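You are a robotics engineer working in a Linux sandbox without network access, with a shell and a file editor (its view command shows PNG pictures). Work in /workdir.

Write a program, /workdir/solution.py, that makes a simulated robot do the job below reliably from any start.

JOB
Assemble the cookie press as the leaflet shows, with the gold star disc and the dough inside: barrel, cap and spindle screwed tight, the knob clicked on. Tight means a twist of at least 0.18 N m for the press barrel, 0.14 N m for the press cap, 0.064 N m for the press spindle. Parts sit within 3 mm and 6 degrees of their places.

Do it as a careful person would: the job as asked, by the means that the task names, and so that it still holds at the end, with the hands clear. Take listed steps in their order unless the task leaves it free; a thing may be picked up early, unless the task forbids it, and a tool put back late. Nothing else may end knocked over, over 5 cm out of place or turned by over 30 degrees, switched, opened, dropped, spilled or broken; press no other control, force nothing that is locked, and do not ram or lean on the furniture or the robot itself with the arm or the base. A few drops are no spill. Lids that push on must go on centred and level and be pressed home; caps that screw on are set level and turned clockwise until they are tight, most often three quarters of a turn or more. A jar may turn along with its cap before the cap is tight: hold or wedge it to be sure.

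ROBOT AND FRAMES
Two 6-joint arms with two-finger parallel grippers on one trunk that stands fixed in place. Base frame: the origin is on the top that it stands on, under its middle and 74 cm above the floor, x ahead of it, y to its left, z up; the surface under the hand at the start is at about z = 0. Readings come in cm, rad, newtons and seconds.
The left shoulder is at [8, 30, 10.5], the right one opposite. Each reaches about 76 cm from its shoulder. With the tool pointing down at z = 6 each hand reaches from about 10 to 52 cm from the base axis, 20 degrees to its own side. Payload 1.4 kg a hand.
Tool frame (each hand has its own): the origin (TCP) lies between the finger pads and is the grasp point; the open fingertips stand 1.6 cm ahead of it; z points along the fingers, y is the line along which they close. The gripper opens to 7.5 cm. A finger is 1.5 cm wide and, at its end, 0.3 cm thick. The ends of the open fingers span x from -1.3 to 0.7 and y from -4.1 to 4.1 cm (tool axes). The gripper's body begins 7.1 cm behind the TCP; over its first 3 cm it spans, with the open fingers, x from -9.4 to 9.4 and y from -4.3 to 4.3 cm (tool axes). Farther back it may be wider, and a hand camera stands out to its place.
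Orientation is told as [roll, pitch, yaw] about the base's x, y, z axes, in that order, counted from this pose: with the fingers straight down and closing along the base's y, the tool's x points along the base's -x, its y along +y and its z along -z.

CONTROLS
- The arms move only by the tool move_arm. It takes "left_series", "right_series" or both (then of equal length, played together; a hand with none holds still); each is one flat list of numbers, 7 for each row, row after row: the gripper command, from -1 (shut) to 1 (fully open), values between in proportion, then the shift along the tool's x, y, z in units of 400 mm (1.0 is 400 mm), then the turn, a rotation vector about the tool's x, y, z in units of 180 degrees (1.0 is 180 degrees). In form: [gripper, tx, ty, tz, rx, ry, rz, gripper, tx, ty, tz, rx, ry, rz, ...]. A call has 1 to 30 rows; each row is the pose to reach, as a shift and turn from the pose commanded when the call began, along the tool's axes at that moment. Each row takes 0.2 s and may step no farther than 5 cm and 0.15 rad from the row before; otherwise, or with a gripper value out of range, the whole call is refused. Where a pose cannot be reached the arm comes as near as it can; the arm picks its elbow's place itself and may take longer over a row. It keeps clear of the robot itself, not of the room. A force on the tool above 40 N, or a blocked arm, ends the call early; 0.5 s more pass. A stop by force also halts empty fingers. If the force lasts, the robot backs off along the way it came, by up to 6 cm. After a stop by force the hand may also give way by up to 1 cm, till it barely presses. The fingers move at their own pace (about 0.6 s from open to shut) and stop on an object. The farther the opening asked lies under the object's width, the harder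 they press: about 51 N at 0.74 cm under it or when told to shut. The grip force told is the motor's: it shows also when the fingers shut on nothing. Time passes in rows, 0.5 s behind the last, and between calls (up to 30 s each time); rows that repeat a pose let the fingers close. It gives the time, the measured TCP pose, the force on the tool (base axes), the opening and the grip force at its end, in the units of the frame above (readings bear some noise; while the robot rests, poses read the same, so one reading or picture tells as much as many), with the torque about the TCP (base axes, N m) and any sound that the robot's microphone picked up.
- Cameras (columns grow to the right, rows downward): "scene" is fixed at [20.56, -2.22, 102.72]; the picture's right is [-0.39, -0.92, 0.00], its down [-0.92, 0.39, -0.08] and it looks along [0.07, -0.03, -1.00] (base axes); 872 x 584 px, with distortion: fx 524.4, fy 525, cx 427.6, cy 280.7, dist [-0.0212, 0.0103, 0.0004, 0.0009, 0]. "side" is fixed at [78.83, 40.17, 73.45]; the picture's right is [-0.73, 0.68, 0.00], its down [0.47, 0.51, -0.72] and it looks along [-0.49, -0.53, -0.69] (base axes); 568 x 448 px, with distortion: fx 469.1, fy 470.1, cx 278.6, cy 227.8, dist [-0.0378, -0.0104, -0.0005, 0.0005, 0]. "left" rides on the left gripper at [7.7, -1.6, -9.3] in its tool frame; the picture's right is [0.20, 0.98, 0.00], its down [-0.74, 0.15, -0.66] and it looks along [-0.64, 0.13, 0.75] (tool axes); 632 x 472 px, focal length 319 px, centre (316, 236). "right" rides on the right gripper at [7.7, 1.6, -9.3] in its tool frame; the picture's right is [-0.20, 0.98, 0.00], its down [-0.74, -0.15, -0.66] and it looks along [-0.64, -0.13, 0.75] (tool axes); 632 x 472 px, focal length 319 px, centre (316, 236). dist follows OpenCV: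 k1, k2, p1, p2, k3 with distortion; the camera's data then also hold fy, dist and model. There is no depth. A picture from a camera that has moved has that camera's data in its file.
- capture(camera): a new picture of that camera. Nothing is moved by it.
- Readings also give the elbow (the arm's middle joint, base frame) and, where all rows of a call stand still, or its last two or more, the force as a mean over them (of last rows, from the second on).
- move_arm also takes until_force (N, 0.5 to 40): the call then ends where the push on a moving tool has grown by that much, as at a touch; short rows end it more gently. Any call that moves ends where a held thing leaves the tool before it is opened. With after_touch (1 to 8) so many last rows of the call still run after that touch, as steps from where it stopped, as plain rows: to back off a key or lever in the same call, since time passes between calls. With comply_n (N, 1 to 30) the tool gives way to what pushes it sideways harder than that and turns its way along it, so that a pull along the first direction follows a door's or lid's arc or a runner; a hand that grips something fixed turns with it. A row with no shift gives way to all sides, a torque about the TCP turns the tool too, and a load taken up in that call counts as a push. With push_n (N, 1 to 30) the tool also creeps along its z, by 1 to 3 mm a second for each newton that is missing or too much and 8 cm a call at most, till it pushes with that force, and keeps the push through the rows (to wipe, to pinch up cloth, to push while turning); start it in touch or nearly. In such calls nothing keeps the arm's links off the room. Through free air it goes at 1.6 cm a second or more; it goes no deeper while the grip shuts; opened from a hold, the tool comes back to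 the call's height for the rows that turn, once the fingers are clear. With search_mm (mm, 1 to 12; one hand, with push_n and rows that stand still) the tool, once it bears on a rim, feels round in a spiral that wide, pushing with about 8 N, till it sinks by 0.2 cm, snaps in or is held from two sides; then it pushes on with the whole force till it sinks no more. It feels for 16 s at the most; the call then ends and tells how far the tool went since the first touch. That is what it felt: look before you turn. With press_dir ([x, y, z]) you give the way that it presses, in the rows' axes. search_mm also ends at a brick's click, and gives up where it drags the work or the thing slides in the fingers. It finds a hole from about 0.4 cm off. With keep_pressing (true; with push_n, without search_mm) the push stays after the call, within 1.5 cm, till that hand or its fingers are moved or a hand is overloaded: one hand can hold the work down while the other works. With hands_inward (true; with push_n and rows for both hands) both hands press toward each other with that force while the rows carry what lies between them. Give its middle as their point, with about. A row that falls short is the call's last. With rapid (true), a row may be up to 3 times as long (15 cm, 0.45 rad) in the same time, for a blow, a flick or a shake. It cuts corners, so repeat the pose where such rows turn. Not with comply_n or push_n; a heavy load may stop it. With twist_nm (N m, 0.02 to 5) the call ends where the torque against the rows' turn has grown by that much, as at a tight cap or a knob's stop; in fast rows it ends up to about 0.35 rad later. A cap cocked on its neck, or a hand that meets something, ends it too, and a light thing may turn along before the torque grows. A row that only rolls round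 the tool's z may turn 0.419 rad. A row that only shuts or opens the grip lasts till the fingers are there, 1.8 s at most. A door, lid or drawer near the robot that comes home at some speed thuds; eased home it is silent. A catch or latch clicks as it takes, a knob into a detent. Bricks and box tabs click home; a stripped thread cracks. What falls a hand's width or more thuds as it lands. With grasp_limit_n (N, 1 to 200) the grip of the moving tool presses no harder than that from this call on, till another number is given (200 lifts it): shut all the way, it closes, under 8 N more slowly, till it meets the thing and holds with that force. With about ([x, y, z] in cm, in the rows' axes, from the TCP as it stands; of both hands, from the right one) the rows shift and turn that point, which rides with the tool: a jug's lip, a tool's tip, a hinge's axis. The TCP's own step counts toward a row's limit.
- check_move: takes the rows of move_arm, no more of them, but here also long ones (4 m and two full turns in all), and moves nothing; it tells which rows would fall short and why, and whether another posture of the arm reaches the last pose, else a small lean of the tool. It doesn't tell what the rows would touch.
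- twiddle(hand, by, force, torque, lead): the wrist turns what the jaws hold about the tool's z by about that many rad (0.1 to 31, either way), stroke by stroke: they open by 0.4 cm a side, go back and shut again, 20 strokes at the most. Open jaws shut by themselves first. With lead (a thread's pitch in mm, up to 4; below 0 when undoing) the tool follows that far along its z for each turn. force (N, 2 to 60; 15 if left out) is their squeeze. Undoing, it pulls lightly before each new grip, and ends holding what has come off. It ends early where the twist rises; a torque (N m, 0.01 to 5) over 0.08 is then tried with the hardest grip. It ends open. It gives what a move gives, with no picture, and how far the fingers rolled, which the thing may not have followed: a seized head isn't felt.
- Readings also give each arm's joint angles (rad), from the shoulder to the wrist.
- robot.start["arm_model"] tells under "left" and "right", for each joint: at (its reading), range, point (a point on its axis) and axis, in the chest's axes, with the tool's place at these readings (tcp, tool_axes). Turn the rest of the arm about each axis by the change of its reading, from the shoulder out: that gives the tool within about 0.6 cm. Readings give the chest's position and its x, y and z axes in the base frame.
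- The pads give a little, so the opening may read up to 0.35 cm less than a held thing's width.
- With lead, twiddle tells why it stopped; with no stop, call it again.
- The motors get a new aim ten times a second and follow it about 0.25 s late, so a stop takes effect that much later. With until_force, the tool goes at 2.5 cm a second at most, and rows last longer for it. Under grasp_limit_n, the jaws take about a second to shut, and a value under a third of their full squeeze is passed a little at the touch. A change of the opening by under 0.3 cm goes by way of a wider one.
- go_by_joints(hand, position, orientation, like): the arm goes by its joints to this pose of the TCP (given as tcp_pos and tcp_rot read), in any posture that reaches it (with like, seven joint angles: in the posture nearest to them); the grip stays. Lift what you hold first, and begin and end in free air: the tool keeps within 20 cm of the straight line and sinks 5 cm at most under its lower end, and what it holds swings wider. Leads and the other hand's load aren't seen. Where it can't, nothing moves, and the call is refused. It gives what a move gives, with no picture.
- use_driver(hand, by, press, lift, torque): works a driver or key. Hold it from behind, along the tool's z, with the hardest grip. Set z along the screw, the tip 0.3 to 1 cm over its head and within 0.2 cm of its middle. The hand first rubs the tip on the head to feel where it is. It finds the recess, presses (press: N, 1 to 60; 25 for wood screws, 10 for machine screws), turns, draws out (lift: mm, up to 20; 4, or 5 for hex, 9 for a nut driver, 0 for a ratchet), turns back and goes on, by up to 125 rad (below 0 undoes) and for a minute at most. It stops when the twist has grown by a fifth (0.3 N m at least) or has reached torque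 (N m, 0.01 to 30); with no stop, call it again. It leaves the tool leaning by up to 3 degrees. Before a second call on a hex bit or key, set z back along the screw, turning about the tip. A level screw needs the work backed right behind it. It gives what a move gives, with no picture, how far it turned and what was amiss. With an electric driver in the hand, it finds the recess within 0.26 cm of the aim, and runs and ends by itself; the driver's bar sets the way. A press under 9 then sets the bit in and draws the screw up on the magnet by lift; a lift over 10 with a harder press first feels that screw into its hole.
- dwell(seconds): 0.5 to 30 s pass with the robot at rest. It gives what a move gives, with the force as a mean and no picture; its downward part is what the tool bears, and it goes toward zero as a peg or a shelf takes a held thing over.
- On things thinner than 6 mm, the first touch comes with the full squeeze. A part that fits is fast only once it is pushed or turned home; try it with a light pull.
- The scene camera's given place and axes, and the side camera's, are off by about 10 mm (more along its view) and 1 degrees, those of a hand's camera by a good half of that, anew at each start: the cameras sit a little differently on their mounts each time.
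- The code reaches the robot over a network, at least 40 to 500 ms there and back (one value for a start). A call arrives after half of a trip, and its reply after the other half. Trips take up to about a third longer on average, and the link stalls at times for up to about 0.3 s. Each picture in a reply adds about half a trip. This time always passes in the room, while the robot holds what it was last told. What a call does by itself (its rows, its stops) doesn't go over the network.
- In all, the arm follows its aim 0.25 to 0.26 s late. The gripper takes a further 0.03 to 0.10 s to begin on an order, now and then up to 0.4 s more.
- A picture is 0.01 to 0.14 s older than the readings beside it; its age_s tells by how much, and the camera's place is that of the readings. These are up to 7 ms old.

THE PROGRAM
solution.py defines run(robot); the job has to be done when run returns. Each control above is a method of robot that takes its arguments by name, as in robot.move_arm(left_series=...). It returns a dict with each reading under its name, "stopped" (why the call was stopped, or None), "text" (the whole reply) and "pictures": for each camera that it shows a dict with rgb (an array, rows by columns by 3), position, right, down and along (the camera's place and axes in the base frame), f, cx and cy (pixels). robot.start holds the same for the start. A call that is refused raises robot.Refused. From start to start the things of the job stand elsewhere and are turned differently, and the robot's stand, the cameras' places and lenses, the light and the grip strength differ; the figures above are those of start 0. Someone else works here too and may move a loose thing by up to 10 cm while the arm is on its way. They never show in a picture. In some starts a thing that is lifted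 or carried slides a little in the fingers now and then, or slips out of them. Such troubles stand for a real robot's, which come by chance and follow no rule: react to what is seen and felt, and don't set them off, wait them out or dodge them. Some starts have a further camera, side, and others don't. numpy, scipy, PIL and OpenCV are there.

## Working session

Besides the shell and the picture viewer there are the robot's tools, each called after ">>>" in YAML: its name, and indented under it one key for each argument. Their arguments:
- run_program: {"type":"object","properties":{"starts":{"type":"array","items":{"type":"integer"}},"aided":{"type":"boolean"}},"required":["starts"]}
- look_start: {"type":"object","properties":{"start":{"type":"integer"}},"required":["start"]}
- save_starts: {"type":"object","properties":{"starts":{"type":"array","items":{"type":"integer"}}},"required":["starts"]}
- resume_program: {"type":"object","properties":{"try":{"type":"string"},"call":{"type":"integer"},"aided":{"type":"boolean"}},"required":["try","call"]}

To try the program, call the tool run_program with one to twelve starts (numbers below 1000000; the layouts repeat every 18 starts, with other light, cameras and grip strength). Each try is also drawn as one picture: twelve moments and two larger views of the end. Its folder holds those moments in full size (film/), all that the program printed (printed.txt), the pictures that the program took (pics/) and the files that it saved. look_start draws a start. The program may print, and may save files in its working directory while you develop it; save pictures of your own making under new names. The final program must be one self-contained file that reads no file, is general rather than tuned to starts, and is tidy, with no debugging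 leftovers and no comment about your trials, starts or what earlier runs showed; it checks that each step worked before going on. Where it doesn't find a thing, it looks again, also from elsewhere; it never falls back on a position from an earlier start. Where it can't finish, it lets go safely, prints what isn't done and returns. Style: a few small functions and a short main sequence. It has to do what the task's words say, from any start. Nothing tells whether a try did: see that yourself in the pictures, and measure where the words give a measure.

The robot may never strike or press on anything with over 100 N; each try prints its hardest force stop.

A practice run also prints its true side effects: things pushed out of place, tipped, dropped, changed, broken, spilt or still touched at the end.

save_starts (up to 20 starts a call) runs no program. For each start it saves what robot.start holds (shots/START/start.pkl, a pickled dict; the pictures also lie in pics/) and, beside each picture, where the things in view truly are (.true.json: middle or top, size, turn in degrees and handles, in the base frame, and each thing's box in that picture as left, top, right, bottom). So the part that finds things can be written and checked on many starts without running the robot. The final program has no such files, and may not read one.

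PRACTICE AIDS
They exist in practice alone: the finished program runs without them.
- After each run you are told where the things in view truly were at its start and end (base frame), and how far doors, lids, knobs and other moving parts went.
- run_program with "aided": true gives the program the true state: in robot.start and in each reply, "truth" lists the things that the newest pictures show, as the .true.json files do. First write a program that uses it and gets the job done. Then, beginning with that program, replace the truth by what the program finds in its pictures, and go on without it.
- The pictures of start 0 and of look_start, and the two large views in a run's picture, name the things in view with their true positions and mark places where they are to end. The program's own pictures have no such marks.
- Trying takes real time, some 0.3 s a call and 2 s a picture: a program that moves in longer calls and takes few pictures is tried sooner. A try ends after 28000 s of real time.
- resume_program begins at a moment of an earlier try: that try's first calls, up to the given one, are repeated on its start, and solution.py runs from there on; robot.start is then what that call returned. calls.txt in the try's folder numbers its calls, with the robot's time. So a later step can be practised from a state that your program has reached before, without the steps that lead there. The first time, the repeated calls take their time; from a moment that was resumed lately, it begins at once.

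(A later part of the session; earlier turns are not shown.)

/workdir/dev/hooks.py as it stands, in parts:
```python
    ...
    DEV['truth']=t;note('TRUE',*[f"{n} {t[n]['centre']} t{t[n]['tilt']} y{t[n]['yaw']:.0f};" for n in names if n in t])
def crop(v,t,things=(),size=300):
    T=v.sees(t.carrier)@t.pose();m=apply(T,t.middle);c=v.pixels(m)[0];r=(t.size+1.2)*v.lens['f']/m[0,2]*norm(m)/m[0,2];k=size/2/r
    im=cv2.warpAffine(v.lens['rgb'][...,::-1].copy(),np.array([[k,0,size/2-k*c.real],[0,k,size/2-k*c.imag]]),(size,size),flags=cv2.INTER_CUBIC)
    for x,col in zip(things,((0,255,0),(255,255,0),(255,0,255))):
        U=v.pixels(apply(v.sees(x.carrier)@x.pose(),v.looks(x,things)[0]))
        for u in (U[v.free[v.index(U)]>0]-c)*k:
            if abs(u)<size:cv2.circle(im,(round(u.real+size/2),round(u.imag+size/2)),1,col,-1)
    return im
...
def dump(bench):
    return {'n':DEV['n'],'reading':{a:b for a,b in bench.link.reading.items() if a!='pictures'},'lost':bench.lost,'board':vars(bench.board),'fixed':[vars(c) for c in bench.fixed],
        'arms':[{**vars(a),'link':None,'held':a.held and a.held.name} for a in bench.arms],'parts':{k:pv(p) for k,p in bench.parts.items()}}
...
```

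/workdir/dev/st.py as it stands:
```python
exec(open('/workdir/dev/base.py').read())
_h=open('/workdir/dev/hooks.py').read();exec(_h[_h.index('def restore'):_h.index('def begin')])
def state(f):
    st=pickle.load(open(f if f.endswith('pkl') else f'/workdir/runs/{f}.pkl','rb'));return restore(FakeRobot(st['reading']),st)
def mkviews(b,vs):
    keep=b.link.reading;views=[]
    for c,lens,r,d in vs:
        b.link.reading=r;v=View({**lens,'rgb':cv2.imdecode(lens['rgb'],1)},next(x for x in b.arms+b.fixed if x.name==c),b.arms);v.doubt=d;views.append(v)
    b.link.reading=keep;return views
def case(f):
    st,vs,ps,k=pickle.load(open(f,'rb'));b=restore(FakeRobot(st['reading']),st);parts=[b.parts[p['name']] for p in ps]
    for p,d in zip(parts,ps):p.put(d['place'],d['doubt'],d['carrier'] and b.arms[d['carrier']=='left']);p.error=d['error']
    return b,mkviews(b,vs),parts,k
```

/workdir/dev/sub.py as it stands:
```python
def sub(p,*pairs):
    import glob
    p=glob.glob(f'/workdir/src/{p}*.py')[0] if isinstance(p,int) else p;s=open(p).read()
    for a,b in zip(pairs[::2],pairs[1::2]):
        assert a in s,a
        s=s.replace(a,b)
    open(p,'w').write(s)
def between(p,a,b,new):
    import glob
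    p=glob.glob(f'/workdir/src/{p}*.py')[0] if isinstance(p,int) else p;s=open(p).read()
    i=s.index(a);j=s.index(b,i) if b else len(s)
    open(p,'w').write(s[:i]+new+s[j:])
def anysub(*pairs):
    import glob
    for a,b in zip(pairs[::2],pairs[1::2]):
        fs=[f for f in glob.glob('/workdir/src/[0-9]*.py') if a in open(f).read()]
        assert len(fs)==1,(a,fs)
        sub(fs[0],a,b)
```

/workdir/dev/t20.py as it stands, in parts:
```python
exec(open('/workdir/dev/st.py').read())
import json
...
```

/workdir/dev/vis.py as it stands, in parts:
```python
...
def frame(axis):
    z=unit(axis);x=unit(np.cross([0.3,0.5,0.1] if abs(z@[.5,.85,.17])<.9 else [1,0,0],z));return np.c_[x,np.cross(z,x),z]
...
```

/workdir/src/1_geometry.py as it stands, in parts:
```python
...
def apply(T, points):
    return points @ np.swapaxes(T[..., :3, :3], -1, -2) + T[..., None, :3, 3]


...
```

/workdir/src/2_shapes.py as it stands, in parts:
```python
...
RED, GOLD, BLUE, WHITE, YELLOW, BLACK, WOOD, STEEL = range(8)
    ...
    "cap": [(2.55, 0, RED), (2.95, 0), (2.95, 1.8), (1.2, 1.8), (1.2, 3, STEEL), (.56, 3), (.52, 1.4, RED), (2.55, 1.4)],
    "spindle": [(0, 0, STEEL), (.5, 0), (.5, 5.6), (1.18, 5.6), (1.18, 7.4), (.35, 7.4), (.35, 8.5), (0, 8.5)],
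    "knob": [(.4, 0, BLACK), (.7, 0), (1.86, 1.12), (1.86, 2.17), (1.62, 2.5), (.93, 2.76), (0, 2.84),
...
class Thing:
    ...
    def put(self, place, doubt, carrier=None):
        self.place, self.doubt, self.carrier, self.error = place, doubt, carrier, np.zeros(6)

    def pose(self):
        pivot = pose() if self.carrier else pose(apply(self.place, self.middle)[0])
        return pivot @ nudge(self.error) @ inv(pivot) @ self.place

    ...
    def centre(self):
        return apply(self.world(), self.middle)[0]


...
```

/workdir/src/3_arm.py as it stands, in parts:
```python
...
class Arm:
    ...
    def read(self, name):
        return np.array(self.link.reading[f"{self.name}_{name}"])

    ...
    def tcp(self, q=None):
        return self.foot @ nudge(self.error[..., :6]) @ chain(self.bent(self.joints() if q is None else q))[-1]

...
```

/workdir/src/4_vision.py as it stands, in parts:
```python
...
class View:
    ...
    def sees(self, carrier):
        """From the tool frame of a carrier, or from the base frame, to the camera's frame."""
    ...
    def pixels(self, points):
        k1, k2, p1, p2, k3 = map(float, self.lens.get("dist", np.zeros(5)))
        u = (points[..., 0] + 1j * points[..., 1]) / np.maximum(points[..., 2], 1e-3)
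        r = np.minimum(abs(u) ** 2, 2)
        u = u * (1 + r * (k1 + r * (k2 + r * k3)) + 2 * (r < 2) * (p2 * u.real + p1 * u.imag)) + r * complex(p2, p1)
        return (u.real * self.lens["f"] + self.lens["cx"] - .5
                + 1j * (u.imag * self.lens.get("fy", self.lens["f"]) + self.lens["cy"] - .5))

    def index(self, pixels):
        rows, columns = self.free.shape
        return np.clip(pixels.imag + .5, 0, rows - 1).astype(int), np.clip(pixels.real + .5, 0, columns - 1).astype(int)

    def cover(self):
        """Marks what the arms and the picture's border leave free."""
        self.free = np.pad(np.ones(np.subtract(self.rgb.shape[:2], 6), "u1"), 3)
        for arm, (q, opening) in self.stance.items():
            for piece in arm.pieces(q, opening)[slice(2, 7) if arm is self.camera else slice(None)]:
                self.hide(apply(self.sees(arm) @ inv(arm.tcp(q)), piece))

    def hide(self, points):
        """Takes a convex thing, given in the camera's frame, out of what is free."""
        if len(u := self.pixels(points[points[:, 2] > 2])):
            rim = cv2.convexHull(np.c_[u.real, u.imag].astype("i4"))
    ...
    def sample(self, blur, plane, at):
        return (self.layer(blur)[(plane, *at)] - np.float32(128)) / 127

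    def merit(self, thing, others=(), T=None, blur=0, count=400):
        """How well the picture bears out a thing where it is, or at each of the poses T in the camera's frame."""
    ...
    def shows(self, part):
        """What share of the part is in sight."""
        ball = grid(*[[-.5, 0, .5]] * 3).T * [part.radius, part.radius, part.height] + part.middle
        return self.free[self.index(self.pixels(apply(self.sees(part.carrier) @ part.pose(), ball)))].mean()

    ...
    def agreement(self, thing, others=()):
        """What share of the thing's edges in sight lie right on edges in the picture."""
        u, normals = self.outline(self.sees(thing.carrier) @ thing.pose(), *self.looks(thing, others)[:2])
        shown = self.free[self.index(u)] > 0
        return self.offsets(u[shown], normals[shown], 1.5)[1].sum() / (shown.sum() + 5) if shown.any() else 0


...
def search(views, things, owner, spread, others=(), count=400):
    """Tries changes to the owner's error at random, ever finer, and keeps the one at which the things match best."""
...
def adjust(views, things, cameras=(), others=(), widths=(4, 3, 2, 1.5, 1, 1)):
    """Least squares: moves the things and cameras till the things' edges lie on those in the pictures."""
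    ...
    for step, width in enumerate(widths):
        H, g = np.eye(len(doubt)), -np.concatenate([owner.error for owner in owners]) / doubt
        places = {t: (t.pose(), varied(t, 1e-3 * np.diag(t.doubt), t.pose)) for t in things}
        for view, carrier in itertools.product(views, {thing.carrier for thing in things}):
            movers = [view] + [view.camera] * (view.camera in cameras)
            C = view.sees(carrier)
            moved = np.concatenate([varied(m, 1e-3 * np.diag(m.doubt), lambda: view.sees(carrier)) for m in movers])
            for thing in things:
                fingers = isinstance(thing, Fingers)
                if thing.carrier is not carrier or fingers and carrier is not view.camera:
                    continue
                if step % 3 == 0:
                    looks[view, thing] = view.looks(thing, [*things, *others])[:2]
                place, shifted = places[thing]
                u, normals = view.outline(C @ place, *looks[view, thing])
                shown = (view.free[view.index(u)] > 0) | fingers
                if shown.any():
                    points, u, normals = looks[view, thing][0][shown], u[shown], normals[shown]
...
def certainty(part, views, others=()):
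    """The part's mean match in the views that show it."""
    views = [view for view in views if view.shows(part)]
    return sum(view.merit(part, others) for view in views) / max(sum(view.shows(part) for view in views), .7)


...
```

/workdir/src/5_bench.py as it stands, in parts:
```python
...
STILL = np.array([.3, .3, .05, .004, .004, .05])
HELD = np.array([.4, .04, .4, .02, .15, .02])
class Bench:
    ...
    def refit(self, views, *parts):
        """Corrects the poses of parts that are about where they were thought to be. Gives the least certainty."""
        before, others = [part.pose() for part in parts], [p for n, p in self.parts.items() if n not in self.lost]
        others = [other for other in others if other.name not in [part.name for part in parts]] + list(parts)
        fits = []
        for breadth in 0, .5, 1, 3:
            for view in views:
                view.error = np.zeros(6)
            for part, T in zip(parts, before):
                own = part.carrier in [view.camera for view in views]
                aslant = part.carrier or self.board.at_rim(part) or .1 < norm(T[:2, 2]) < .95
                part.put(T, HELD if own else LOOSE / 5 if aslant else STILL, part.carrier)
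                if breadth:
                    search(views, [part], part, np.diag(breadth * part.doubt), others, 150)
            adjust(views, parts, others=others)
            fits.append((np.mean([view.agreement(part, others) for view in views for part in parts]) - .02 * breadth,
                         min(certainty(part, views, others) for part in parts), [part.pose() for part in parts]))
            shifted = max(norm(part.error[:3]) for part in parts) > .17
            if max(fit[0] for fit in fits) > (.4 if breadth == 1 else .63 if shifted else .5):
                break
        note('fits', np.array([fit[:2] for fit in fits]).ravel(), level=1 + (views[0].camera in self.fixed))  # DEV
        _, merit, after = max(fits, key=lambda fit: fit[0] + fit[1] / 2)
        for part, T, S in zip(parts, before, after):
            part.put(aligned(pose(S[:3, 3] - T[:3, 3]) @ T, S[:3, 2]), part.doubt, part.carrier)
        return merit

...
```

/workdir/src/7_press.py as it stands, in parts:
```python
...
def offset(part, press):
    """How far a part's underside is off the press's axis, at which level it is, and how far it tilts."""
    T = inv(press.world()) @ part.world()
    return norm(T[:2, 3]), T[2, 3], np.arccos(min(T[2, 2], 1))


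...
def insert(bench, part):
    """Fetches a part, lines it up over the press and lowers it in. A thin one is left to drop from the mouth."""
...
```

```bash
cd /workdir && cat > dev/t21.py <<'E'
"""refit variants on stored spindle cases"""
exec(open('/workdir/dev/st.py').read())
import re
F=[]
def note(*a,**k):
    if a[0]=='fits':F.append(a[1])
for run,lo,hi in ('040_start30',730,770),('040_start31',820,870),('040_start27',0,9999):
    t=open(f'runs/{run}/notes.txt').read()
    for f in sorted(glob.glob(f'runs/{run}/case_*_spindle.pkl')):
        n=int(f[-16:-12])
        if not lo<=n<=hi:continue
        b,views,parts,k=case(f);p=parts[0];press=b.parts['foot'];before=[x.pose() for x in parts]
        m=re.search(rf'\[{n+1} \d+s\] TRUE foot \[(.*?)\].*?spindle \[(.*?)\] t(\d+)',t)
        tr=m and (np.subtract(eval(m[2]),eval(m[1]))+[0,0,1.7],m[3]);print(run[-7:],n,len(views),'true',tr)
        others=[x for x in b.parts.values()]
        for breadth in 0,.5,1,1:
            for v in views:v.error=np.zeros(6)
            for x,T in zip(parts,before):x.put(T,HELD if x.carrier else STILL,x.carrier)
            if breadth:search(views,[p],p,np.diag(breadth*p.doubt),others,150)
            adjust(views,parts,others=others)
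            print('   ',breadth,apply(inv(press.pose()),p.centre())[0]@press.pose()[:3,:3].T,'t%.1f'%(offset(p,press)[2]*57),'agr',np.array([v.agreement(p,others) for v in views]),'mer',np.array([v.merit(p,others) for v in views]),'in hand',apply(p.pose(),6.5*Z)[0],p.pose()[:3,2])
E
python3 dev/t21.py 2>&1 | sed 's/  */ /g' | awk 'NR<=45 || NR>=66' | head -90
```

```text
start30 730 1 true None
 0 [ 8.15 -31.14 1.77] t69.7 agr [0.3] mer [0.66] in hand [ 28.5 -36.22 2.54] [0.91 0.22 0.34]
 0.5 [ 7.8 -31.21 1.77] t69.6 agr [0.49] mer [0.99] in hand [ 28.15 -36.29 2.54] [0.91 0.22 0.34]
 1 [ 7.8 -31.21 1.78] t69.6 agr [0.49] mer [0.98] in hand [ 28.15 -36.3 2.54] [0.91 0.22 0.34]
 1 [ 7.8 -31.21 1.77] t69.6 agr [0.49] mer [0.99] in hand [ 28.15 -36.29 2.54] [0.91 0.22 0.34]
start30 736 1 true None
 0 [ 8.01 -31.16 3.29] t68.7 agr [0.48] mer [0.79] in hand [ 0. -0.01 0.8 ] [-0.76 0.01 -0.65]
 0.5 [ 8.01 -31.16 3.3 ] t68.8 agr [0.48] mer [0.8] in hand [ 0.01 -0.01 0.8 ] [-0.76 0.01 -0.65]
 1 [ 8.1 -31.17 3.18] t66.5 agr [0.51] mer [0.84] in hand [-0.06 -0.02 0.82] [-0.74 0.02 -0.68]
 1 [ 8.12 -31.17 3.15] t66.2 agr [0.51] mer [0.83] in hand [-0.08 -0.02 0.84] [-0.73 0.02 -0.68]
start30 743 2 true (array([-0.1, -0.8, 20.1]), '5')
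 0 [-0.13 -0.57 20.27] t1.4 agr [0.59 0.14] mer [0.62 0.17] in hand [-0.01 -0.03 0.74] [-0.72 0.01 -0.69]
 0.5 [-0.13 -0.83 20.22] t4.8 agr [0.48 0.51] mer [0.55 0.52] in hand [ 0.08 -0.02 0.72] [-0.77 0. -0.64]
 1 [-0.13 -0.83 20.22] t4.8 agr [0.48 0.51] mer [0.55 0.53] in hand [ 0.08 -0.02 0.72] [-0.77 0. -0.64]
 1 [-0.13 -0.83 20.22] t4.9 agr [0.48 0.51] mer [0.55 0.52] in hand [ 0.08 -0.02 0.72] [-0.77 0. -0.64]
start30 750 2 true (array([-0.1, -0.3, 19.4]), '5')
 0 [-0.06 -0.12 19.56] t0.6 agr [0.63 0.22] mer [0.65 0.18] in hand [ 0.04 -0.03 0.64] [-0.71 0.01 -0.7 ]
 0.5 [-0.09 -0.29 19.47] t5.0 agr [0.53 0.55] mer [0.7 0.54] in hand [ 0.09 -0.02 0.73] [-0.78 -0.01 -0.63]
 1 [-0.08 -0.28 19.47] t4.9 agr [0.51 0.54] mer [0.66 0.54] in hand [ 0.09 -0.02 0.73] [-0.78 -0. -0.63]
 1 [-0.08 -0.28 19.47] t4.7 agr [0.52 0.54] mer [0.62 0.53] in hand [ 0.09 -0.02 0.73] [-0.77 -0.01 -0.63]
start30 755 2 true (array([ 0. , -0.1, 19.3]), '5')
 0 [ 0.01 -0.06 19.47] t1.2 agr [0.56 0.27] mer [0.59 0.27] in hand [ 0.05 -0.03 0.65] [-0.73 0.01 -0.69]
 0.5 [-0.01 -0.19 19.37] t5.8 agr [0.49 0.55] mer [0.67 0.5 ] in hand [ 0.1 -0.02 0.74] [-0.78 -0. -0.63]
 1 [-0.01 -0.19 19.37] t5.8 agr [0.5 0.55] mer [0.67 0.51] in hand [ 0.1 -0.02 0.74] [-0.78 -0. -0.63]
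 1 [-0.01 -0.18 19.37] t5.8 agr [0.49 0.55] mer [0.66 0.51] in hand [ 0.1 -0.02 0.74] [-0.78 -0. -0.63]
start30 762 2 true (array([ 0. , -0.1, 19.4]), '4')
 0 [ 0.03 -0.04 19.55] t0.1 agr [0.57 0.23] mer [0.59 0.28] in hand [ 0.06 -0.02 0.64] [-0.73 0.01 -0.69]
 0.5 [ 0.02 -0.15 19.46] t3.8 agr [0.5 0.48] mer [0.54 0.53] in hand [ 0.09 -0.02 0.72] [-0.77 -0. -0.64]
 1 [ 0.02 -0.23 18.78] t4.2 agr [0.31 0.42] mer [0.48 0.55] in hand [ 0.63 -0.01 1.16] [-0.77 -0. -0.63]
 1 [ 0.03 -0.15 19.46] t3.9 agr [0.48 0.47] mer [0.53 0.51] in hand [ 0.08 -0.02 0.72] [-0.77 -0. -0.64]
start30 768 2 true (array([ 0. , -0.1, 19. ]), '4')
 0 [-0.04 -0.09 19.17] t1.0 agr [0.56 0.21] mer [0.58 0.34] in hand [ 0.08 -0.01 0.63] [-0.74 0.01 -0.68]
 0.5 [-0.04 -0.15 19.11] t3.6 agr [0.51 0.49] mer [0.56 0.52] in hand [ 0.08 -0.02 0.71] [-0.77 0. -0.64]
 1 [-0.04 -0.15 19.11] t3.6 agr [0.51 0.49] mer [0.56 0.52] in hand [ 0.08 -0.02 0.71] [-0.77 0. -0.64]
 1 [-0.03 -0.15 19.11] t3.6 agr [0.51 0.49] mer [0.56 0.52] in hand [ 0.08 -0.02 0.71] [-0.77 0. -0.64]
start31 821 1 true None
 0 [ 5.77 -22.32 0.99] t82.3 agr [0.47] mer [0.88] in hand [ 36.5 -18.46 2.48] [0.98 0.14 0.13]
 0.5 [ 5.78 -22.41 0.99] t82.3 agr [0.43] mer [0.89] in hand [ 36.51 -18.47 2.47] [0.98 0.17 0.13]
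 1 [ 5.78 -22.41 0.99] t82.3 agr [0.43] mer [0.89] in hand [ 36.51 -18.47 2.47] [0.98 0.17 0.13]
 1 [ 5.78 -22.41 0.99] t82.3 agr [0.43] mer [0.89] in hand [ 36.51 -18.47 2.47] [0.98 0.17 0.13]
start31 829 1 true None
 0 [ 5.7 -22.44 2.62] t82.8 agr [0.38] mer [0.67] in hand [ 0.02 -0.02 0.71] [-0.98 0. -0.18]
 0.5 [ 5.82 -22.44 2.47] t82.7 agr [0.39] mer [0.69] in hand [-0.11 -0.03 0.85] [-0.98 0.01 -0.18]
 1 [ 5.87 -22.44 2.41] t82.3 agr [0.39] mer [0.68] in hand [-0.16 -0.03 0.89] [-0.98 0.01 -0.18]
 1 [ 5.94 -22.44 2.33] t81.7 agr [0.36] mer [0.64] in hand [-0.22 -0.03 0.94] [-0.98 0.01 -0.19]
start31 867 2 true (array([ 0.2, -0.1, 18.9]), '1')
 0 [ 0.08 0.01 19.44] t0.7 agr [0.6 0.56] mer [0.57 0.25] in hand [-0.12 -0.05 0.9 ] [-0.99 0.01 -0.14]
 0.5 [ 0.08 0.01 19.44] t0.7 agr [0.6 0.56] mer [0.57 0.25] in hand [-0.12 -0.05 0.9 ] [-0.99 0.01 -0.14]
 1 [ 0.05 0.02 19.43] t0.7 agr [0.6 0.54] mer [0.57 0.23] in hand [-0.12 -0.05 0.9 ] [-0.99 0.01 -0.14]
 1 [ 0.05 0.02 19.43] t0.7 agr [0.6 0.54] mer [0.57 0.23] in hand [-0.12 -0.05 0.9 ] [-0.99 0.01 -0.14]
start27 807 1 true None
 0 [ 1.98 -32.41 4.29] t0.1 agr [0.41] mer [0.71] in hand [ 22.08 -30.88 6.54] [0. 0. 1.]
 0.5 [ 1.97 -32.4 4.24] t0.1 agr [0.43] mer [0.77] in hand [ 22.07 -30.87 6.49] [0. 0. 1.]
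 1 [ 1.97 -32.37 4.18] t0.1 agr [0.49] mer [0.83] in hand [ 22.07 -30.84 6.43] [-0. 0. 1.]
 1 [ 1.97 -32.38 4.18] t0.1 agr [0.49] mer [0.83] in hand [ 22.07 -30.85 6.43] [-0. 0. 1.]
start27 816 1 true None
 0 [ 2.1 -32.02 4.24] t1.6 agr [0.51] mer [0.83] in hand [-0.04 0.03 0.9 ] [-0.9 -0.01 -0.43]
 0.5 [ 2.1 -32.03 4.24] t1.6 agr [0.51] mer [0.83] in hand [-0.05 0.03 0.91] [-0.9 -0.01 -0.43]
 1 [ 2.19 -32.4 4.4 ] t5.5 agr [0.53] mer [0.87] in hand [-0.23 0.05 0.92] [-0.85 -0.03 -0.53]
 1 [ 2.19 -32.38 4.4 ] t5.2 agr [0.52] mer [0.87] in hand [-0.22 0.05 0.92] [-0.85 -0.03 -0.53]
start27 822 2 true (array([-0.2, 0.4, 20.1]), '2')
 0 [-0.08 -0.08 20.22] t1.1 agr [0.14 0.46] mer [0.07 0.2 ] in hand [-0.01 0.03 0.99] [-0.89 -0.02 -0.46]
 0.5 [-0.16 0.47 20.21] t4.1 agr [0.56 0.25] mer [0.24 0.11] in hand [0.17 0.01 0.68] [-0.92 -0.01 -0.38]
 1 [-0.22 0.37 20.05] t3.6 agr [0.43 0.28] mer [0.19 0.13] in hand [0.28 0.01 0.81] [-0.92 0. -0.4 ]
 1 [-0.21 0.36 19.99] t2.2 agr [0.39 0.29] mer [0.22 0.13] in hand [0.32 0.01 0.83] [-0.91 -0.01 -0.42]
start27 830 2 true (array([ 0.1, 0. , 18.9]), '1')
 0 [ 0.06 0.13 19.08] t2.3 agr [0.46 0.31] mer [0.29 0.16] in hand [0.21 0.01 0.55] [-0.9 -0.01 -0.44]
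 0.5 [ 0.05 0.12 19.08] t2.6 agr [0.48 0.29] mer [0.29 0.17] in hand [0.21 0.01 0.54] [-0.9 -0.01 -0.44]
 1 [ 0.03 -0.06 18.32] t1.2 agr [0.36 0.33] mer [0.28 0.16] in hand [0.79 0. 1.09] [-0.92 -0.01 -0.39]
 1 [ 0.02 0.03 18.3 ] t1.5 agr [0.5 0.31] mer [0.3 0.15] in hand [0.86 0. 0.96] [-0.9 -0.01 -0.43]
start27 838 2 true (array([ 0.5, -1.3, 20. ]), '1')
 0 [ 0.08 -0.02 19.97] t1.1 agr [0.44 0.23] mer [0.22 0.15] in hand [ 0.35 -0. 0.47] [-0.89 -0. -0.45]
 0.5 [ 0.09 -0.05 19.95] t0.1 agr [0.47 0.24] mer [0.22 0.14] in hand [ 0.34 -0.01 0.54] [-0.9 0. -0.43]
 1 [ 0.04 -0.11 19.73] t0.2 agr [0.38 0.31] mer [0.26 0.1 ] in hand [ 0.52 -0.01 0.68] [-0.9 -0. -0.43]
 1 [-0.01 -0.12 19.47] t2.5 agr [0.31 0.29] mer [0.23 0.11] in hand [ 0.8 -0.01 0.71] [-0.88 -0.01 -0.47]
start27 844 2 true (array([ 0.1, -0.1, 19.7]), '4')
 0 [ 0.03 -0.11 19.54] t1.2 agr [0.44 0.33] mer [0.36 0.11] in hand [0.46 0. 0.77] [-0.9 -0.01 -0.44]
 0.5 [-0.06 -0.16 19.15] t0.2 agr [0.41 0.33] mer [0.4 0.17] in hand [0.78 0.01 0.96] [-0.89 -0.01 -0.47]
 1 [-0.07 -0.16 19.17] t0.6 agr [0.43 0.4 ] mer [0.38 0.17] in hand [0.76 0.01 0.95] [-0.88 -0.01 -0.47]
 1 [-0.06 -0.16 19.15] t0.8 agr [0.38 0.32] mer [0.41 0.17] in hand [0.76 0.01 0.98] [-0.89 -0.01 -0.45]
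start27 850 2 true (array([ 0.1, -0.1, 19.1]), '1')
 0 [-0. -0.12 18.51] t0.5 agr [0.4 0.35] mer [0.42 0.19] in hand [0.63 0.01 1.09] [-0.9 -0.01 -0.44]
 0.5 [-0.01 -0.09 18.51] t0.4 agr [0.39 0.34] mer [0.43 0.18] in hand [0.65 0.01 1.04] [-0.89 -0.01 -0.45]
 1 [-0. -0.12 18.51] t0.6 agr [0.4 0.34] mer [0.42 0.21] in hand [0.63 0.01 1.09] [-0.9 -0.01 -0.44]
 1 [-0. -0.12 18.51] t0.7 agr [0.41 0.35] mer [0.43 0.19] in hand [0.62 0.01 1.1 ] [-0.9 -0.01 -0.44]
```

```bash
cd /workdir && cat > dev/t22.py <<'E'
exec(open('/workdir/dev/st.py').read())
_h=open('/workdir/dev/hooks.py').read();exec(_h[_h.index('def crop'):_h.index('_refit=')])
rows=[]
for f in sys.argv[1:]:
    b,views,parts,k=case(f)
    rows.append(np.hstack([crop(v,parts[0],t,450) for v in views for t in ((),parts)]))
cv2.imwrite('v/m.png',np.vstack(rows))
E
python3 dev/t22.py runs/040_start27/case_0844_spindle.pkl runs/040_start31/case_0867_spindle.pkl
```

```text
(no output)
```

View /workdir/v/m.png

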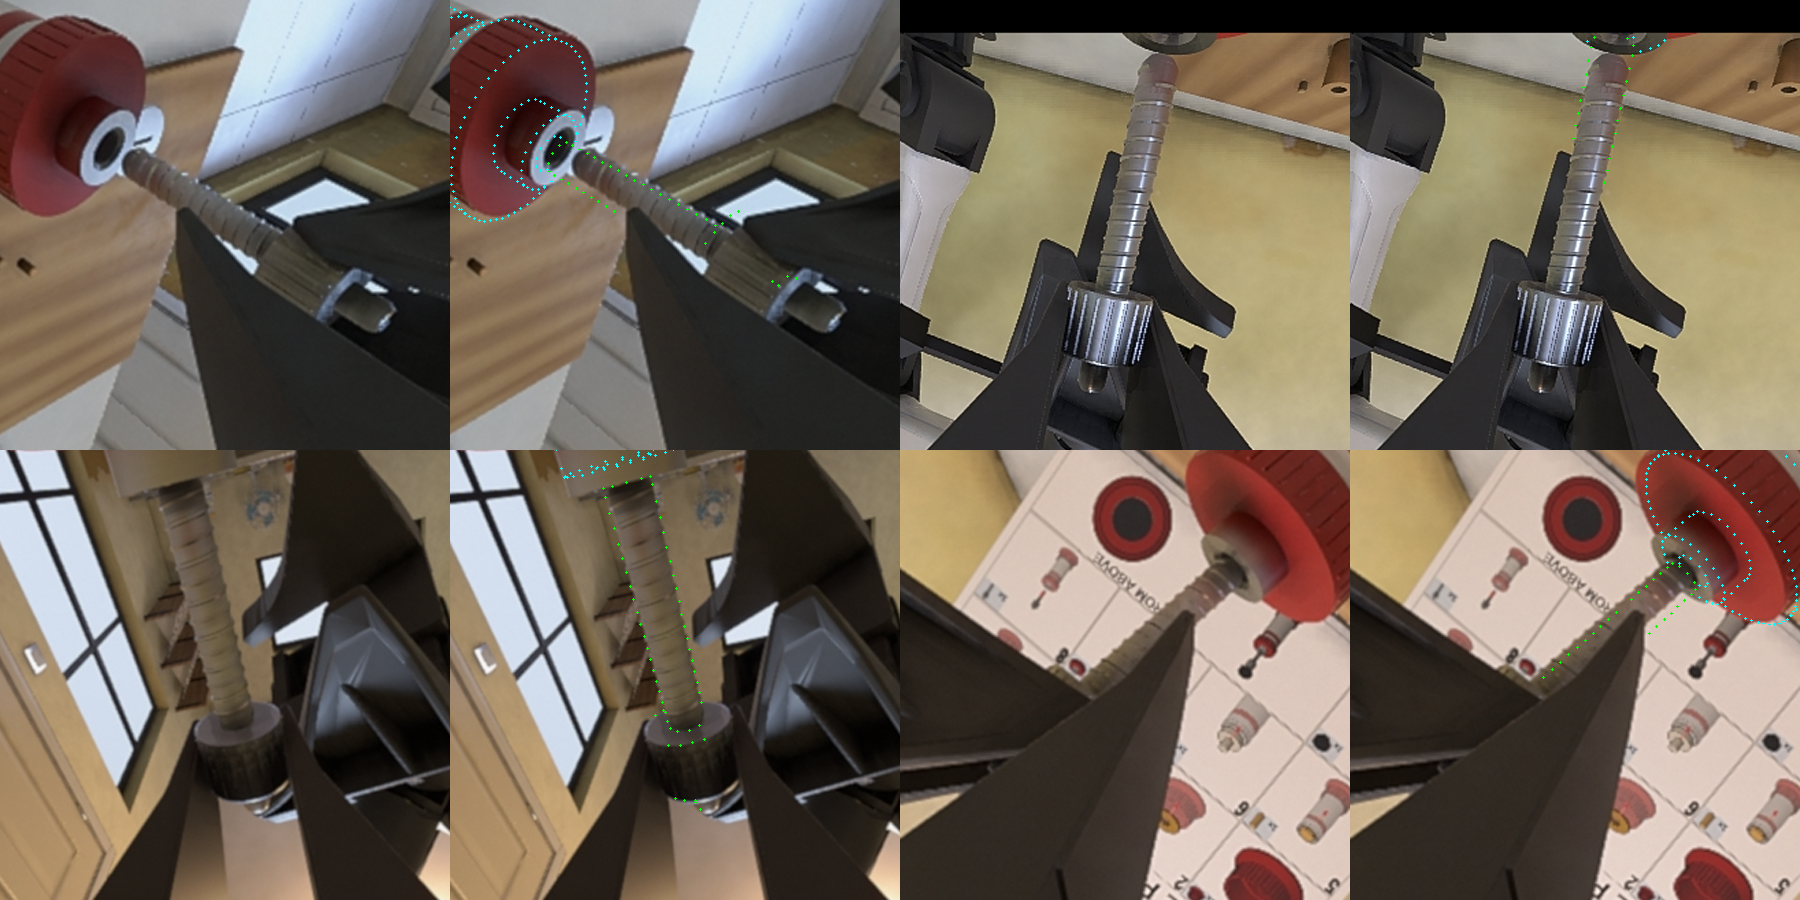

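```bash
cd /workdir && grep -n "free\b" src/*.py | grep -v '"""' ; cat > dev/t23.py <<'E'
"""accuracy of measure on stored cases: t23.py name glob"""
exec(open('/workdir/dev/st.py').read())
import re
def note(*a,**k):pass
if len(sys.argv)>3:exec(sys.argv[3])
R=[];t0=time.time()
for f in sorted(glob.glob(f'runs/{sys.argv[2]}/case_*_{sys.argv[1]}.pkl')):
    run=f.split('/')[1];n=int(f.split('_')[-2]);t=open(f'runs/{run}/notes.txt').read()
    m=re.search(rf'\[{n+1} \d+s\] TRUE foot \[(.*?)\].*?{sys.argv[1]} \[(.*?)\] t(\d+)',t)
    if not m:continue
    b,views,parts,k=case(f)
    if len(parts)<2:continue
    p,press=parts;mer=b.refit(views,*parts)
    e=p.centre()-press.pose()[:3,3]-(np.subtract(eval(m[2]),eval(m[1]))+[0,0,1.7]);tt=int(m[3]);dt=offset(p,press)[2]*57.3-min(tt,180-tt)
    R.append([norm(e[:2]),e[2],dt,mer,np.mean([v.agreement(p,parts) for v in views])])
    if norm(e[:2])>.3 or abs(e[2])>.3 or abs(dt)>2.5:print(run[-7:],n,np.array(R[-1]))
R=np.array(R);print(len(R),'mean',R.mean(0),'sd',R.std(0),'t',time.time()-t0)
E
OMP_NUM_THREADS=1 python3 dev/t23.py spindle '0[34][60]_*'
```

```text
src/4_vision.py:41:        rows, columns = self.free.shape
src/4_vision.py:46:        self.free = np.pad(np.ones(np.subtract(self.rgb.shape[:2], 6), "u1"), 3)
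src/4_vision.py:55:            self.free = cv2.polylines(cv2.fillConvexPoly(self.free.copy(), rim, 0), [rim], True, 0, 4)
src/4_vision.py:98:        here, free = self.sees(thing.carrier) @ thing.pose(), self.free | isinstance(thing, Fingers)
src/4_vision.py:106:        lines = (lines * (1 + blur / 3) - .1) * free[at]
src/4_vision.py:110:        contrast = (self.sample(blur, colours, at) - self.sample(blur, colours, self.index(around))) * free[at]
src/4_vision.py:116:        return self.free[self.index(self.pixels(apply(self.sees(part.carrier) @ part.pose(), ball)))].mean()
src/4_vision.py:133:        shown = self.free[self.index(u)] > 0
src/4_vision.py:184:                shown = (view.free[view.index(u)] > 0) | fingers
src/4_vision.py:208:    busy = cv2.blur(norm(view.layer(1)[-2:] / 128 - 1, axis=0) ** 2 * view.free, (41, 41)) * view.free
src/4_vision.py:261:    camera.wood = np.median(np.vstack([view.rgb[at][view.free[at] > 0] for view, at in spots]), 0)
start21 869 [0.31 0.18 0.2  0.68 0.29]
start27 830 [ 0.09 -0.93  1.03  0.71  0.38]
start27 844 [ 0.16 -0.58 -3.63  0.82  0.34]
start27 850 [ 0.1  -0.59 -0.48  0.87  0.38]
start30 743 [ 0.23  0.17 -3.64  0.51  0.36]
start30 750 [ 0.19  0.16 -4.39  0.53  0.43]
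start30 755 [ 0.05  0.17 -3.79  0.56  0.42]
start30 762 [ 0.07  0.15 -3.94  0.56  0.4 ]
start30 768 [ 0.04  0.17 -3.02  0.64  0.38]
start31 843 [0.24 0.42 1.01 0.66 0.48]
start31 851 [ 0.29  0.44 -0.48  0.72  0.54]
start31 859 [ 0.3   0.48 -0.    0.7   0.57]
start31 867 [ 0.17  0.54 -0.3   0.67  0.58]
start31 873 [ 0.18  0.43 -0.59  0.68  0.56]
start31 882 [ 0.43  0.49 -0.59  0.74  0.56]
start31 890 [ 0.24  0.36 -0.65  0.64  0.56]
start31 896 [ 0.23  0.5  -0.58  0.68  0.56]
start31 905 [ 0.04  0.51 -0.66  0.68  0.57]
start31 911 [0.2  0.53 0.15 0.7  0.54]
89 mean [ 0.11  0.1  -0.12  0.71  0.45] sd [0.08 0.21 1.22 0.1  0.08] t 131.42895460128784
```

```bash
cd /workdir && python3 - <<'E'
import sys;sys.path.insert(0,'dev')
from sub import *
sub(4,'rows, columns = self.free.shape','rows, columns = self.sight.shape',
'''        """Marks what the arms and the picture's border leave free."""
        self.free = np.pad(np.ones(np.subtract(self.rgb.shape[:2], 6), "u1"), 3)''',
'''        """Notes for each pixel how far the arms and the picture's border leave the sight free."""
        self.sight = np.pad(np.full(np.subtract(self.rgb.shape[:2], 6), 255, "u1"), 3)''',
'''                self.hide(apply(self.sees(arm) @ inv(arm.tcp(q)), piece))

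    def hide(self, points):
        """Takes a convex thing, given in the camera's frame, out of what is free."""
''','''                points = apply(self.sees(arm) @ inv(arm.tcp(q)), piece)
                self.hide(points, int(max(points[:, 2].min(), 0)))

    def hide(self, points, depth=0):
        """Ends the sight at this depth where it meets a convex thing, given in the camera's frame."""
''',
'''            self.free = cv2.polylines(cv2.fillConvexPoly(self.free.copy(), rim, 0), [rim], True, 0, 4)
''','''            screen = cv2.polylines(cv2.fillConvexPoly(self.sight.copy(), rim, depth), [rim], True, depth, 4)
            self.sight = np.minimum(self.sight, screen)

    def free(self, thing, at=...):
        """Whether the sight is free as far as the thing, at these pixels."""
        if isinstance(thing, Part):
            return self.sight[at] > apply(self.sees(thing.carrier) @ thing.pose(), thing.middle)[0, 2] + thing.size
        return (self.sight[at] == 255) | isinstance(thing, Fingers)
''',
'''        here, free = self.sees(thing.carrier) @ thing.pose(), self.free | isinstance(thing, Fingers)
        looks = self.looks(thing, others)
''','''        here, looks = self.sees(thing.carrier) @ thing.pose(), self.looks(thing, others)
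''',
'- .1) * free[at]','- .1) * self.free(thing, at)',
'''        contrast = (self.sample(blur, colours, at) - self.sample(blur, colours, self.index(around))) * free[at]
        return lines.mean(-1) + np.average(contrast, -1,''','''        contrast = self.sample(blur, colours, at) - self.sample(blur, colours, self.index(around))
        return lines.mean(-1) + np.average(contrast * self.free(thing, at), -1,''',
'return self.free[self.index(self.pixels(apply(self.sees(part.carrier) @ part.pose(), ball)))].mean()','return self.free(part, self.index(self.pixels(apply(self.sees(part.carrier) @ part.pose(), ball)))).mean()',
'shown = self.free[self.index(u)] > 0','shown = self.free(thing, self.index(u))',
'''                fingers = isinstance(thing, Fingers)
                if thing.carrier is not carrier or fingers and carrier is not view.camera:''','''                if thing.carrier is not carrier or isinstance(thing, Fingers) and carrier is not view.camera:''',
'shown = (view.free[view.index(u)] > 0) | fingers','shown = view.free(thing, view.index(u))',
'** 2 * view.free, (41, 41)) * view.free','** 2 * view.free(board), (41, 41)) * view.free(board)',
'view.rgb[at][view.free[at] > 0]','view.rgb[at][view.free(board, at)]')
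sub('dev/hooks.py','U[v.free[v.index(U)]>0]','U[v.free(x,v.index(U))]')
sub(5,'''            if max(fit[0] for fit in fits) > (.4 if breadth == 1 else .63 if shifted else .5):''',
'''            if max(fit[0] for fit in fits) > (.4 if breadth == 1 else .9 if len(parts) > 1 else .63 if shifted else .5):''')
E
(OMP_NUM_THREADS=1 python3 dev/t23.py spindle '0[34][60]_*' 'PROFILES["spindle"][1:3]=[(.2,.05),(.36,.2),(.44,.45),(.47,.9),(.47,5.6)]' > /tmp/a.txt &); OMP_NUM_THREADS=1 python3 dev/t23.py spindle '0[34][60]_*'; sleep 25; cat /tmp/a.txt
```

```text
start27 850 [ 0.09 -0.64 -0.65  0.77  0.3 ]
start31 843 [0.24 0.42 1.01 0.66 0.49]
start31 851 [ 0.29  0.44 -0.48  0.72  0.54]
start31 859 [ 0.3   0.48 -0.    0.7   0.56]
start31 867 [ 0.17  0.54 -0.3   0.67  0.58]
start31 873 [ 0.18  0.43 -0.59  0.68  0.56]
start31 882 [ 0.43  0.49 -0.59  0.74  0.57]
start31 890 [ 0.24  0.36 -0.65  0.64  0.55]
start31 896 [ 0.23  0.5  -0.58  0.68  0.56]
start31 905 [ 0.04  0.52 -0.68  0.69  0.57]
start31 911 [0.2  0.53 0.15 0.7  0.54]
89 mean [0.1  0.13 0.07 0.75 0.49] sd [0.08 0.15 0.69 0.1  0.06] t 160.30055022239685
start27 850 [ 0.08 -0.65 -0.45  0.87  0.36]
start31 843 [0.21 0.3  0.67 0.58 0.53]
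start31 851 [ 0.22  0.4  -0.22  0.66  0.31]
start31 859 [ 0.25  0.46 -0.08  0.67  0.32]
start31 867 [ 0.19  0.41 -0.3   0.67  0.6 ]
start31 873 [ 0.19  0.38 -0.68  0.71  0.36]
start31 882 [ 0.35  0.45 -0.56  0.67  0.4 ]
start31 890 [ 0.21  0.32 -0.57  0.64  0.6 ]
start31 896 [ 0.28  0.46 -0.55  0.66  0.4 ]
start31 905 [ 0.05  0.49 -0.45  0.67  0.5 ]
start31 911 [0.18 0.4  0.33 0.67 0.62]
89 mean [0.1  0.1  0.   0.77 0.57] sd [0.08 0.14 0.58 0.1  0.07] t 174.39676928520203
```

```bash
cd /workdir && python3 - <<'E'
import sys;sys.path.insert(0,'dev')
from sub import *
sub(2,'''    "spindle": [(0, 0, STEEL), (.5, 0), (.5, 5.6), (1.18, 5.6), (1.18, 7.4), (.35, 7.4), (.35, 8.5), (0, 8.5)],''',
'''    "spindle": [(0, 0, STEEL), (.2, .05), (.36, .2), (.44, .45), (.47, .9), (.47, 5.6), (1.18, 5.6), (1.18, 7.4),
                (.35, 7.4), (.35, 8.5), (0, 8.5)],''')
E
(OMP_NUM_THREADS=1 python3 dev/t23.py spindle '0[34][60]_*' 'STILL[2]=.3' > /tmp/a.txt &); OMP_NUM_THREADS=1 python3 dev/t23.py piston '040_*' ; sleep 60; cat /tmp/a.txt; (OMP_NUM_THREADS=1 python3 dev/t23.py piston '040_*' 'STILL[2]=.3' > /tmp/a.txt &); OMP_NUM_THREADS=1 python3 dev/t23.py disc '040_*';OMP_NUM_THREADS=1 python3 dev/t23.py disc '040_*' 'STILL[2]=.3'; sleep 20;cat /tmp/a.txt
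```

```text
start29 490 [ 0.11  0.15 -2.63  0.71  0.43]
start30 498 [ 0.06  0.18 -2.55  0.82  0.46]
43 mean [ 0.07  0.1  -0.26  0.66  0.51] sd [0.05 0.06 0.95 0.18 0.06] t 76.61779689788818
start29 124 [ 0.15  0.11 -3.38  0.48  0.59]
start30 113 [ 0.4  -0.66  1.58  0.61  0.51]
start30 119 [ 0.35 -0.5  -3.91  0.41  0.4 ]
start30 126 [ 0.32 -0.48 -2.52  0.47  0.43]
start30 131 [ 0.27 -0.4  -2.59  0.47  0.49]
start34 110 [ 0.11 -0.09  2.84  0.57  0.64]
23 mean [ 0.14 -0.14 -0.22  0.58  0.54] sd [0.1  0.2  1.8  0.19 0.08] t 42.53768515586853
start29 124 [ 0.12  0.11 -3.76  0.5   0.6 ]
start30 113 [ 0.39 -0.7   1.02  0.59  0.53]
start30 119 [ 0.35 -0.54 -3.83  0.41  0.38]
start30 126 [ 0.33 -0.53 -2.42  0.42  0.41]
start30 131 [ 0.27 -0.44 -2.4   0.46  0.45]
start34 110 [ 0.11 -0.08  2.67  0.57  0.63]
23 mean [ 0.14 -0.15 -0.28  0.59  0.53] sd [0.1  0.21 1.75 0.2  0.1 ] t 34.96197438240051
43 mean [ 0.07  0.1  -0.29  0.67  0.5 ] sd [0.04 0.05 0.87 0.18 0.07] t 88.03322148323059
06 0.06 0.67 0.1  0.06] t 204.50289344787598
```

```bash
cd /workdir && OMP_NUM_THREADS=1 python3 dev/t23.py spindle '040_start31' 'STILL[2]=.3'; cat > dev/t22.py <<'E'
exec(open('/workdir/dev/st.py').read())
_h=open('/workdir/dev/hooks.py').read();exec(_h[_h.index('def crop'):_h.index('_refit=')])
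def note(*a,**k):print(*a)
rows=[]
for f in sys.argv[1:]:
    b,views,parts,k=case(f);b.refit(views,*parts);print([v.error/v.doubt for v in views],parts[0].pose()[:3,2:].T)
    rows.append(np.hstack([crop(v,parts[0],t,400) for v in (views*2)[:2] for t in ((),parts)]))
cv2.imwrite('v/m.png',np.vstack(rows))
E
ls runs/040_start30/case_01[01]*; python3 dev/t22.py $(ls runs/040_start30/case_010*disc* | tail -1) runs/040_start30/case_0119_disc.pkl runs/040_start31/case_0867_spindle.pkl
```

```text
15 mean [ 0.11  0.04 -0.2   0.67  0.55] sd [0.06 0.08 0.37 0.04 0.08] t 28.39267897605896
runs/040_start30/case_0107_disc.pkl
runs/040_start30/case_0113_disc.pkl
runs/040_start30/case_0119_disc.pkl
fits [0.51 0.39]
[array([0., 0., 0., 0., 0., 0.])] [[ 0.01 -0.01 -1.  ]
 [-0.14  0.02  1.55]]
fits [0.52 0.41 0.38 0.32 0.4  0.31]
[array([ 0.24, -1.47,  0.13,  0.36, -0.41,  0.06]), array([ 0.2 ,  0.14,  0.07, -0.02,  0.03, -0.01])] [[ 0.06 -0.01 -1.  ]
 [-0.45  0.03  1.94]]
fits [0.46 0.65 0.43 0.63 0.42 0.63]
[array([ 0.,  0.,  0., -0., -0.,  0.]), array([ 0.49,  0.71,  1.07,  0.91, -1.01,  0.2 ])] [[-0.99  0.01 -0.14]
 [ 6.35 -0.08  1.76]]
```

View /workdir/v/m.png

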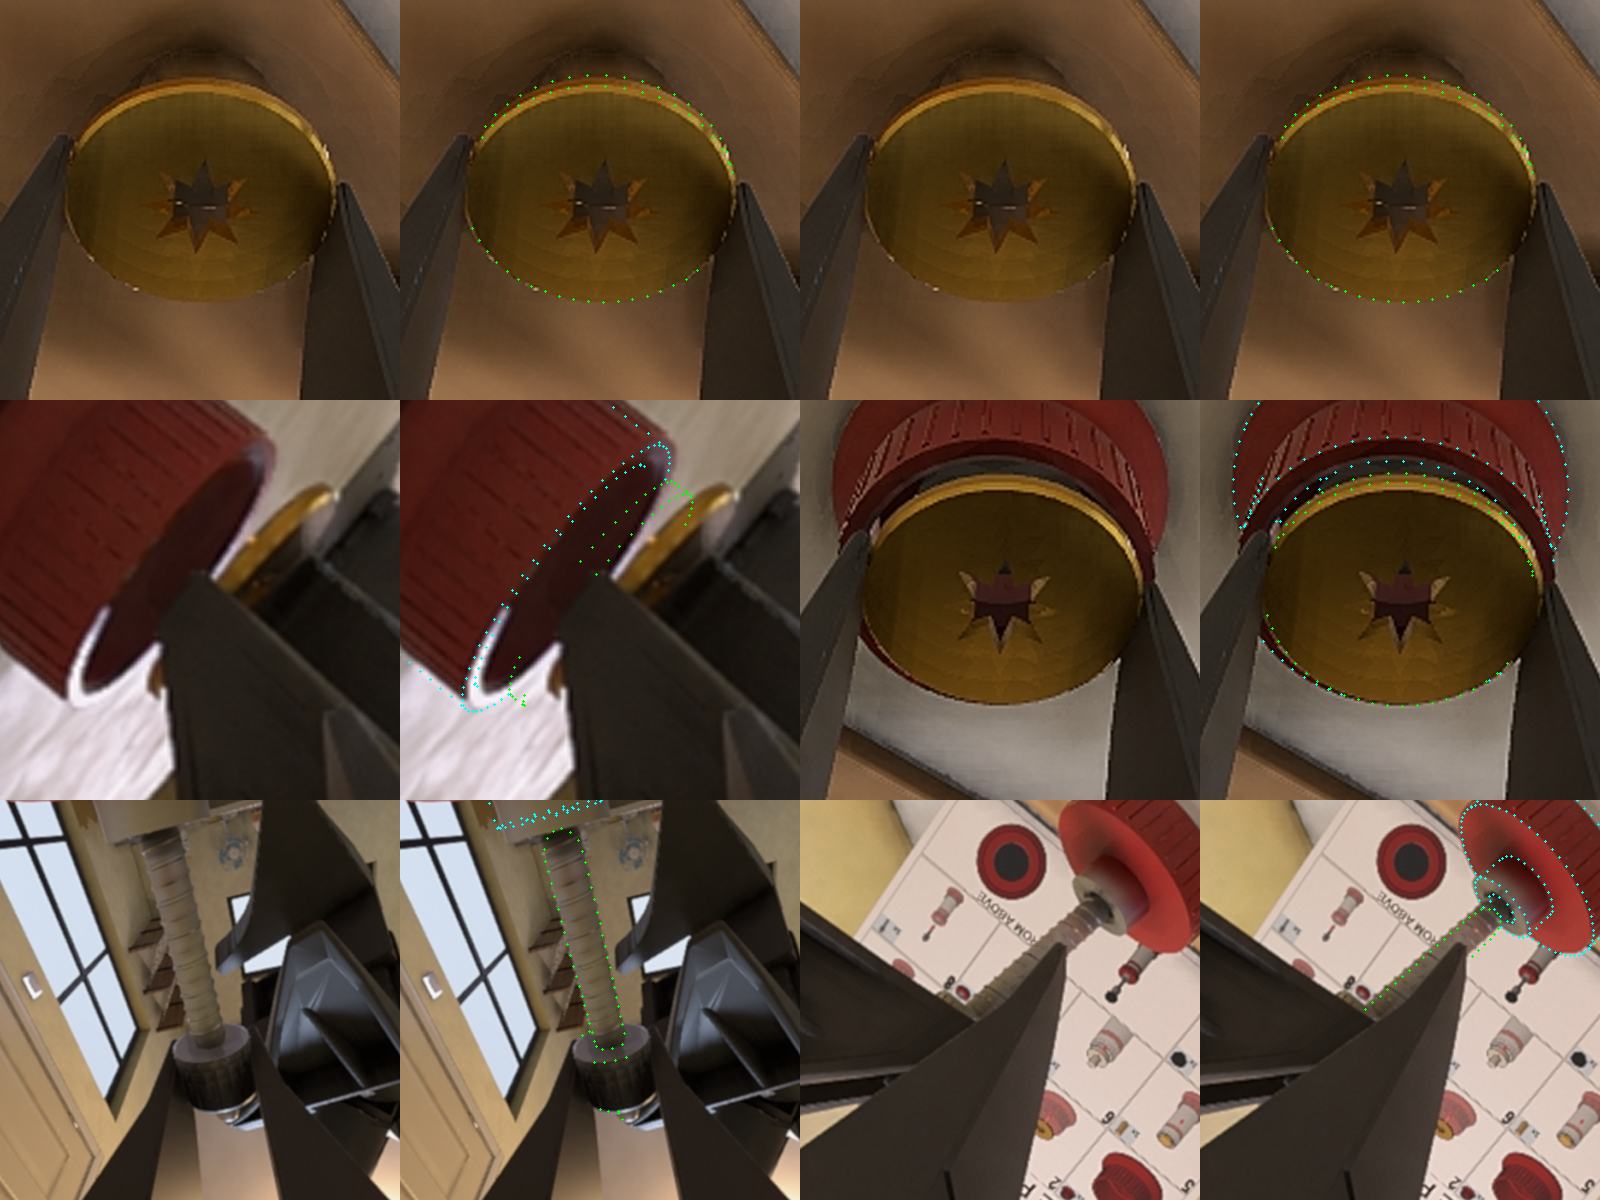

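```bash
cd /workdir && cat > dev/t24.py <<'E'
exec(open('/workdir/dev/st.py').read())
import re
def note(*a,**k):pass
R=[]
for f in sorted(glob.glob(f'runs/{sys.argv[1]}/case_*.pkl')):
    run=f.split('/')[1];n=int(f.split('_')[-2]);name=f.split('_')[-1][:-4];t=open(f'runs/{run}/notes.txt').read()
    m=re.search(rf'\[{n+1} \d+s\] TRUE foot \[(.*?)\].*?{name} \[(.*?)\] t(\d+)',t)
    if not m or name=='foot':continue
    b,views,parts,k=case(f)
    if len(parts)<2:continue
    p,press=parts;before=[x.pose() for x in parts];others=list(b.parts.values());C=[]
    for breadth in 0,.5,1:
        for v in views:v.error=np.zeros(6)
        for x,T in zip(parts,before):x.put(T,HELD if x.carrier else STILL*[1,1,6,1,1,1],x.carrier)
        if breadth:search(views,[p],p,np.diag(breadth*p.doubt),others,150)
        adjust(views,parts,others=others)
        e=p.centre()-press.pose()[:3,3]-(np.subtract(eval(m[2]),eval(m[1]))+[0,0,1.7]);tt=int(m[3]);dt=offset(p,press)[2]*57.3-min(tt,180-tt)
        C.append(dict(b=breadth,e=e,dt=dt,agr=np.array([[v.agreement(x,others) for x in parts] for v in views]),cert=[certainty(x,views,others) for x in parts],mer=[v.merit(p,others) for v in views],shows=[v.shows(p) for v in views],shift=p.error/p.doubt,move=norm(apply(p.pose(),p.middle)-apply(before[0],p.middle)),own=[v.camera is p.carrier for v in views],verr=[norm(v.error/v.doubt) for v in views]))
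    R.append((run,n,name,C))
pickle.dump(R,open(sys.argv[2],'wb'))
E
(OMP_NUM_THREADS=1 python3 dev/t24.py '036_*' /tmp/c36.pkl > /tmp/a.txt 2>&1 &); OMP_NUM_THREADS=1 timeout 570 python3 dev/t24.py '040_*' /tmp/c40.pkl; ls -la /tmp/c*.pkl
```

```text
-rw-r--r-- 1 agent agent 302975 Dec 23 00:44 /tmp/c36.pkl
-rw-r--r-- 1 agent agent 358509 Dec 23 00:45 /tmp/c40.pkl
-rw-r--r-- 1 agent agent 256298 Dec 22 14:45 /tmp/cal18.pkl
-rw-r--r-- 1 agent agent 208831 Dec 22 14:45 /tmp/cal19.pkl
-rw-r--r-- 1 agent agent 189385 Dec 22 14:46 /tmp/cal21.pkl
-rw-r--r-- 1 agent agent 228278 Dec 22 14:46 /tmp/cal23.pkl
-rw-r--r-- 1 agent agent 236071 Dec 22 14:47 /tmp/cal24.pkl
-rw-r--r-- 1 agent agent 256249 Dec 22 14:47 /tmp/cal25.pkl
-rw-r--r-- 1 agent agent 214894 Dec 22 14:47 /tmp/cal26.pkl
-rw-r--r-- 1 agent agent 221352 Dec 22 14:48 /tmp/cal28.pkl
-rw-r--r-- 1 agent agent 235617 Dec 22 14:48 /tmp/cal29.pkl
-rw-r--r-- 1 agent agent 252068 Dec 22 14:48 /tmp/cal30.pkl
-rw-r--r-- 1 agent agent 225129 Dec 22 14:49 /tmp/cal31.pkl
-rw-r--r-- 1 agent agent 234175 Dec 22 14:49 /tmp/cal34.pkl
```

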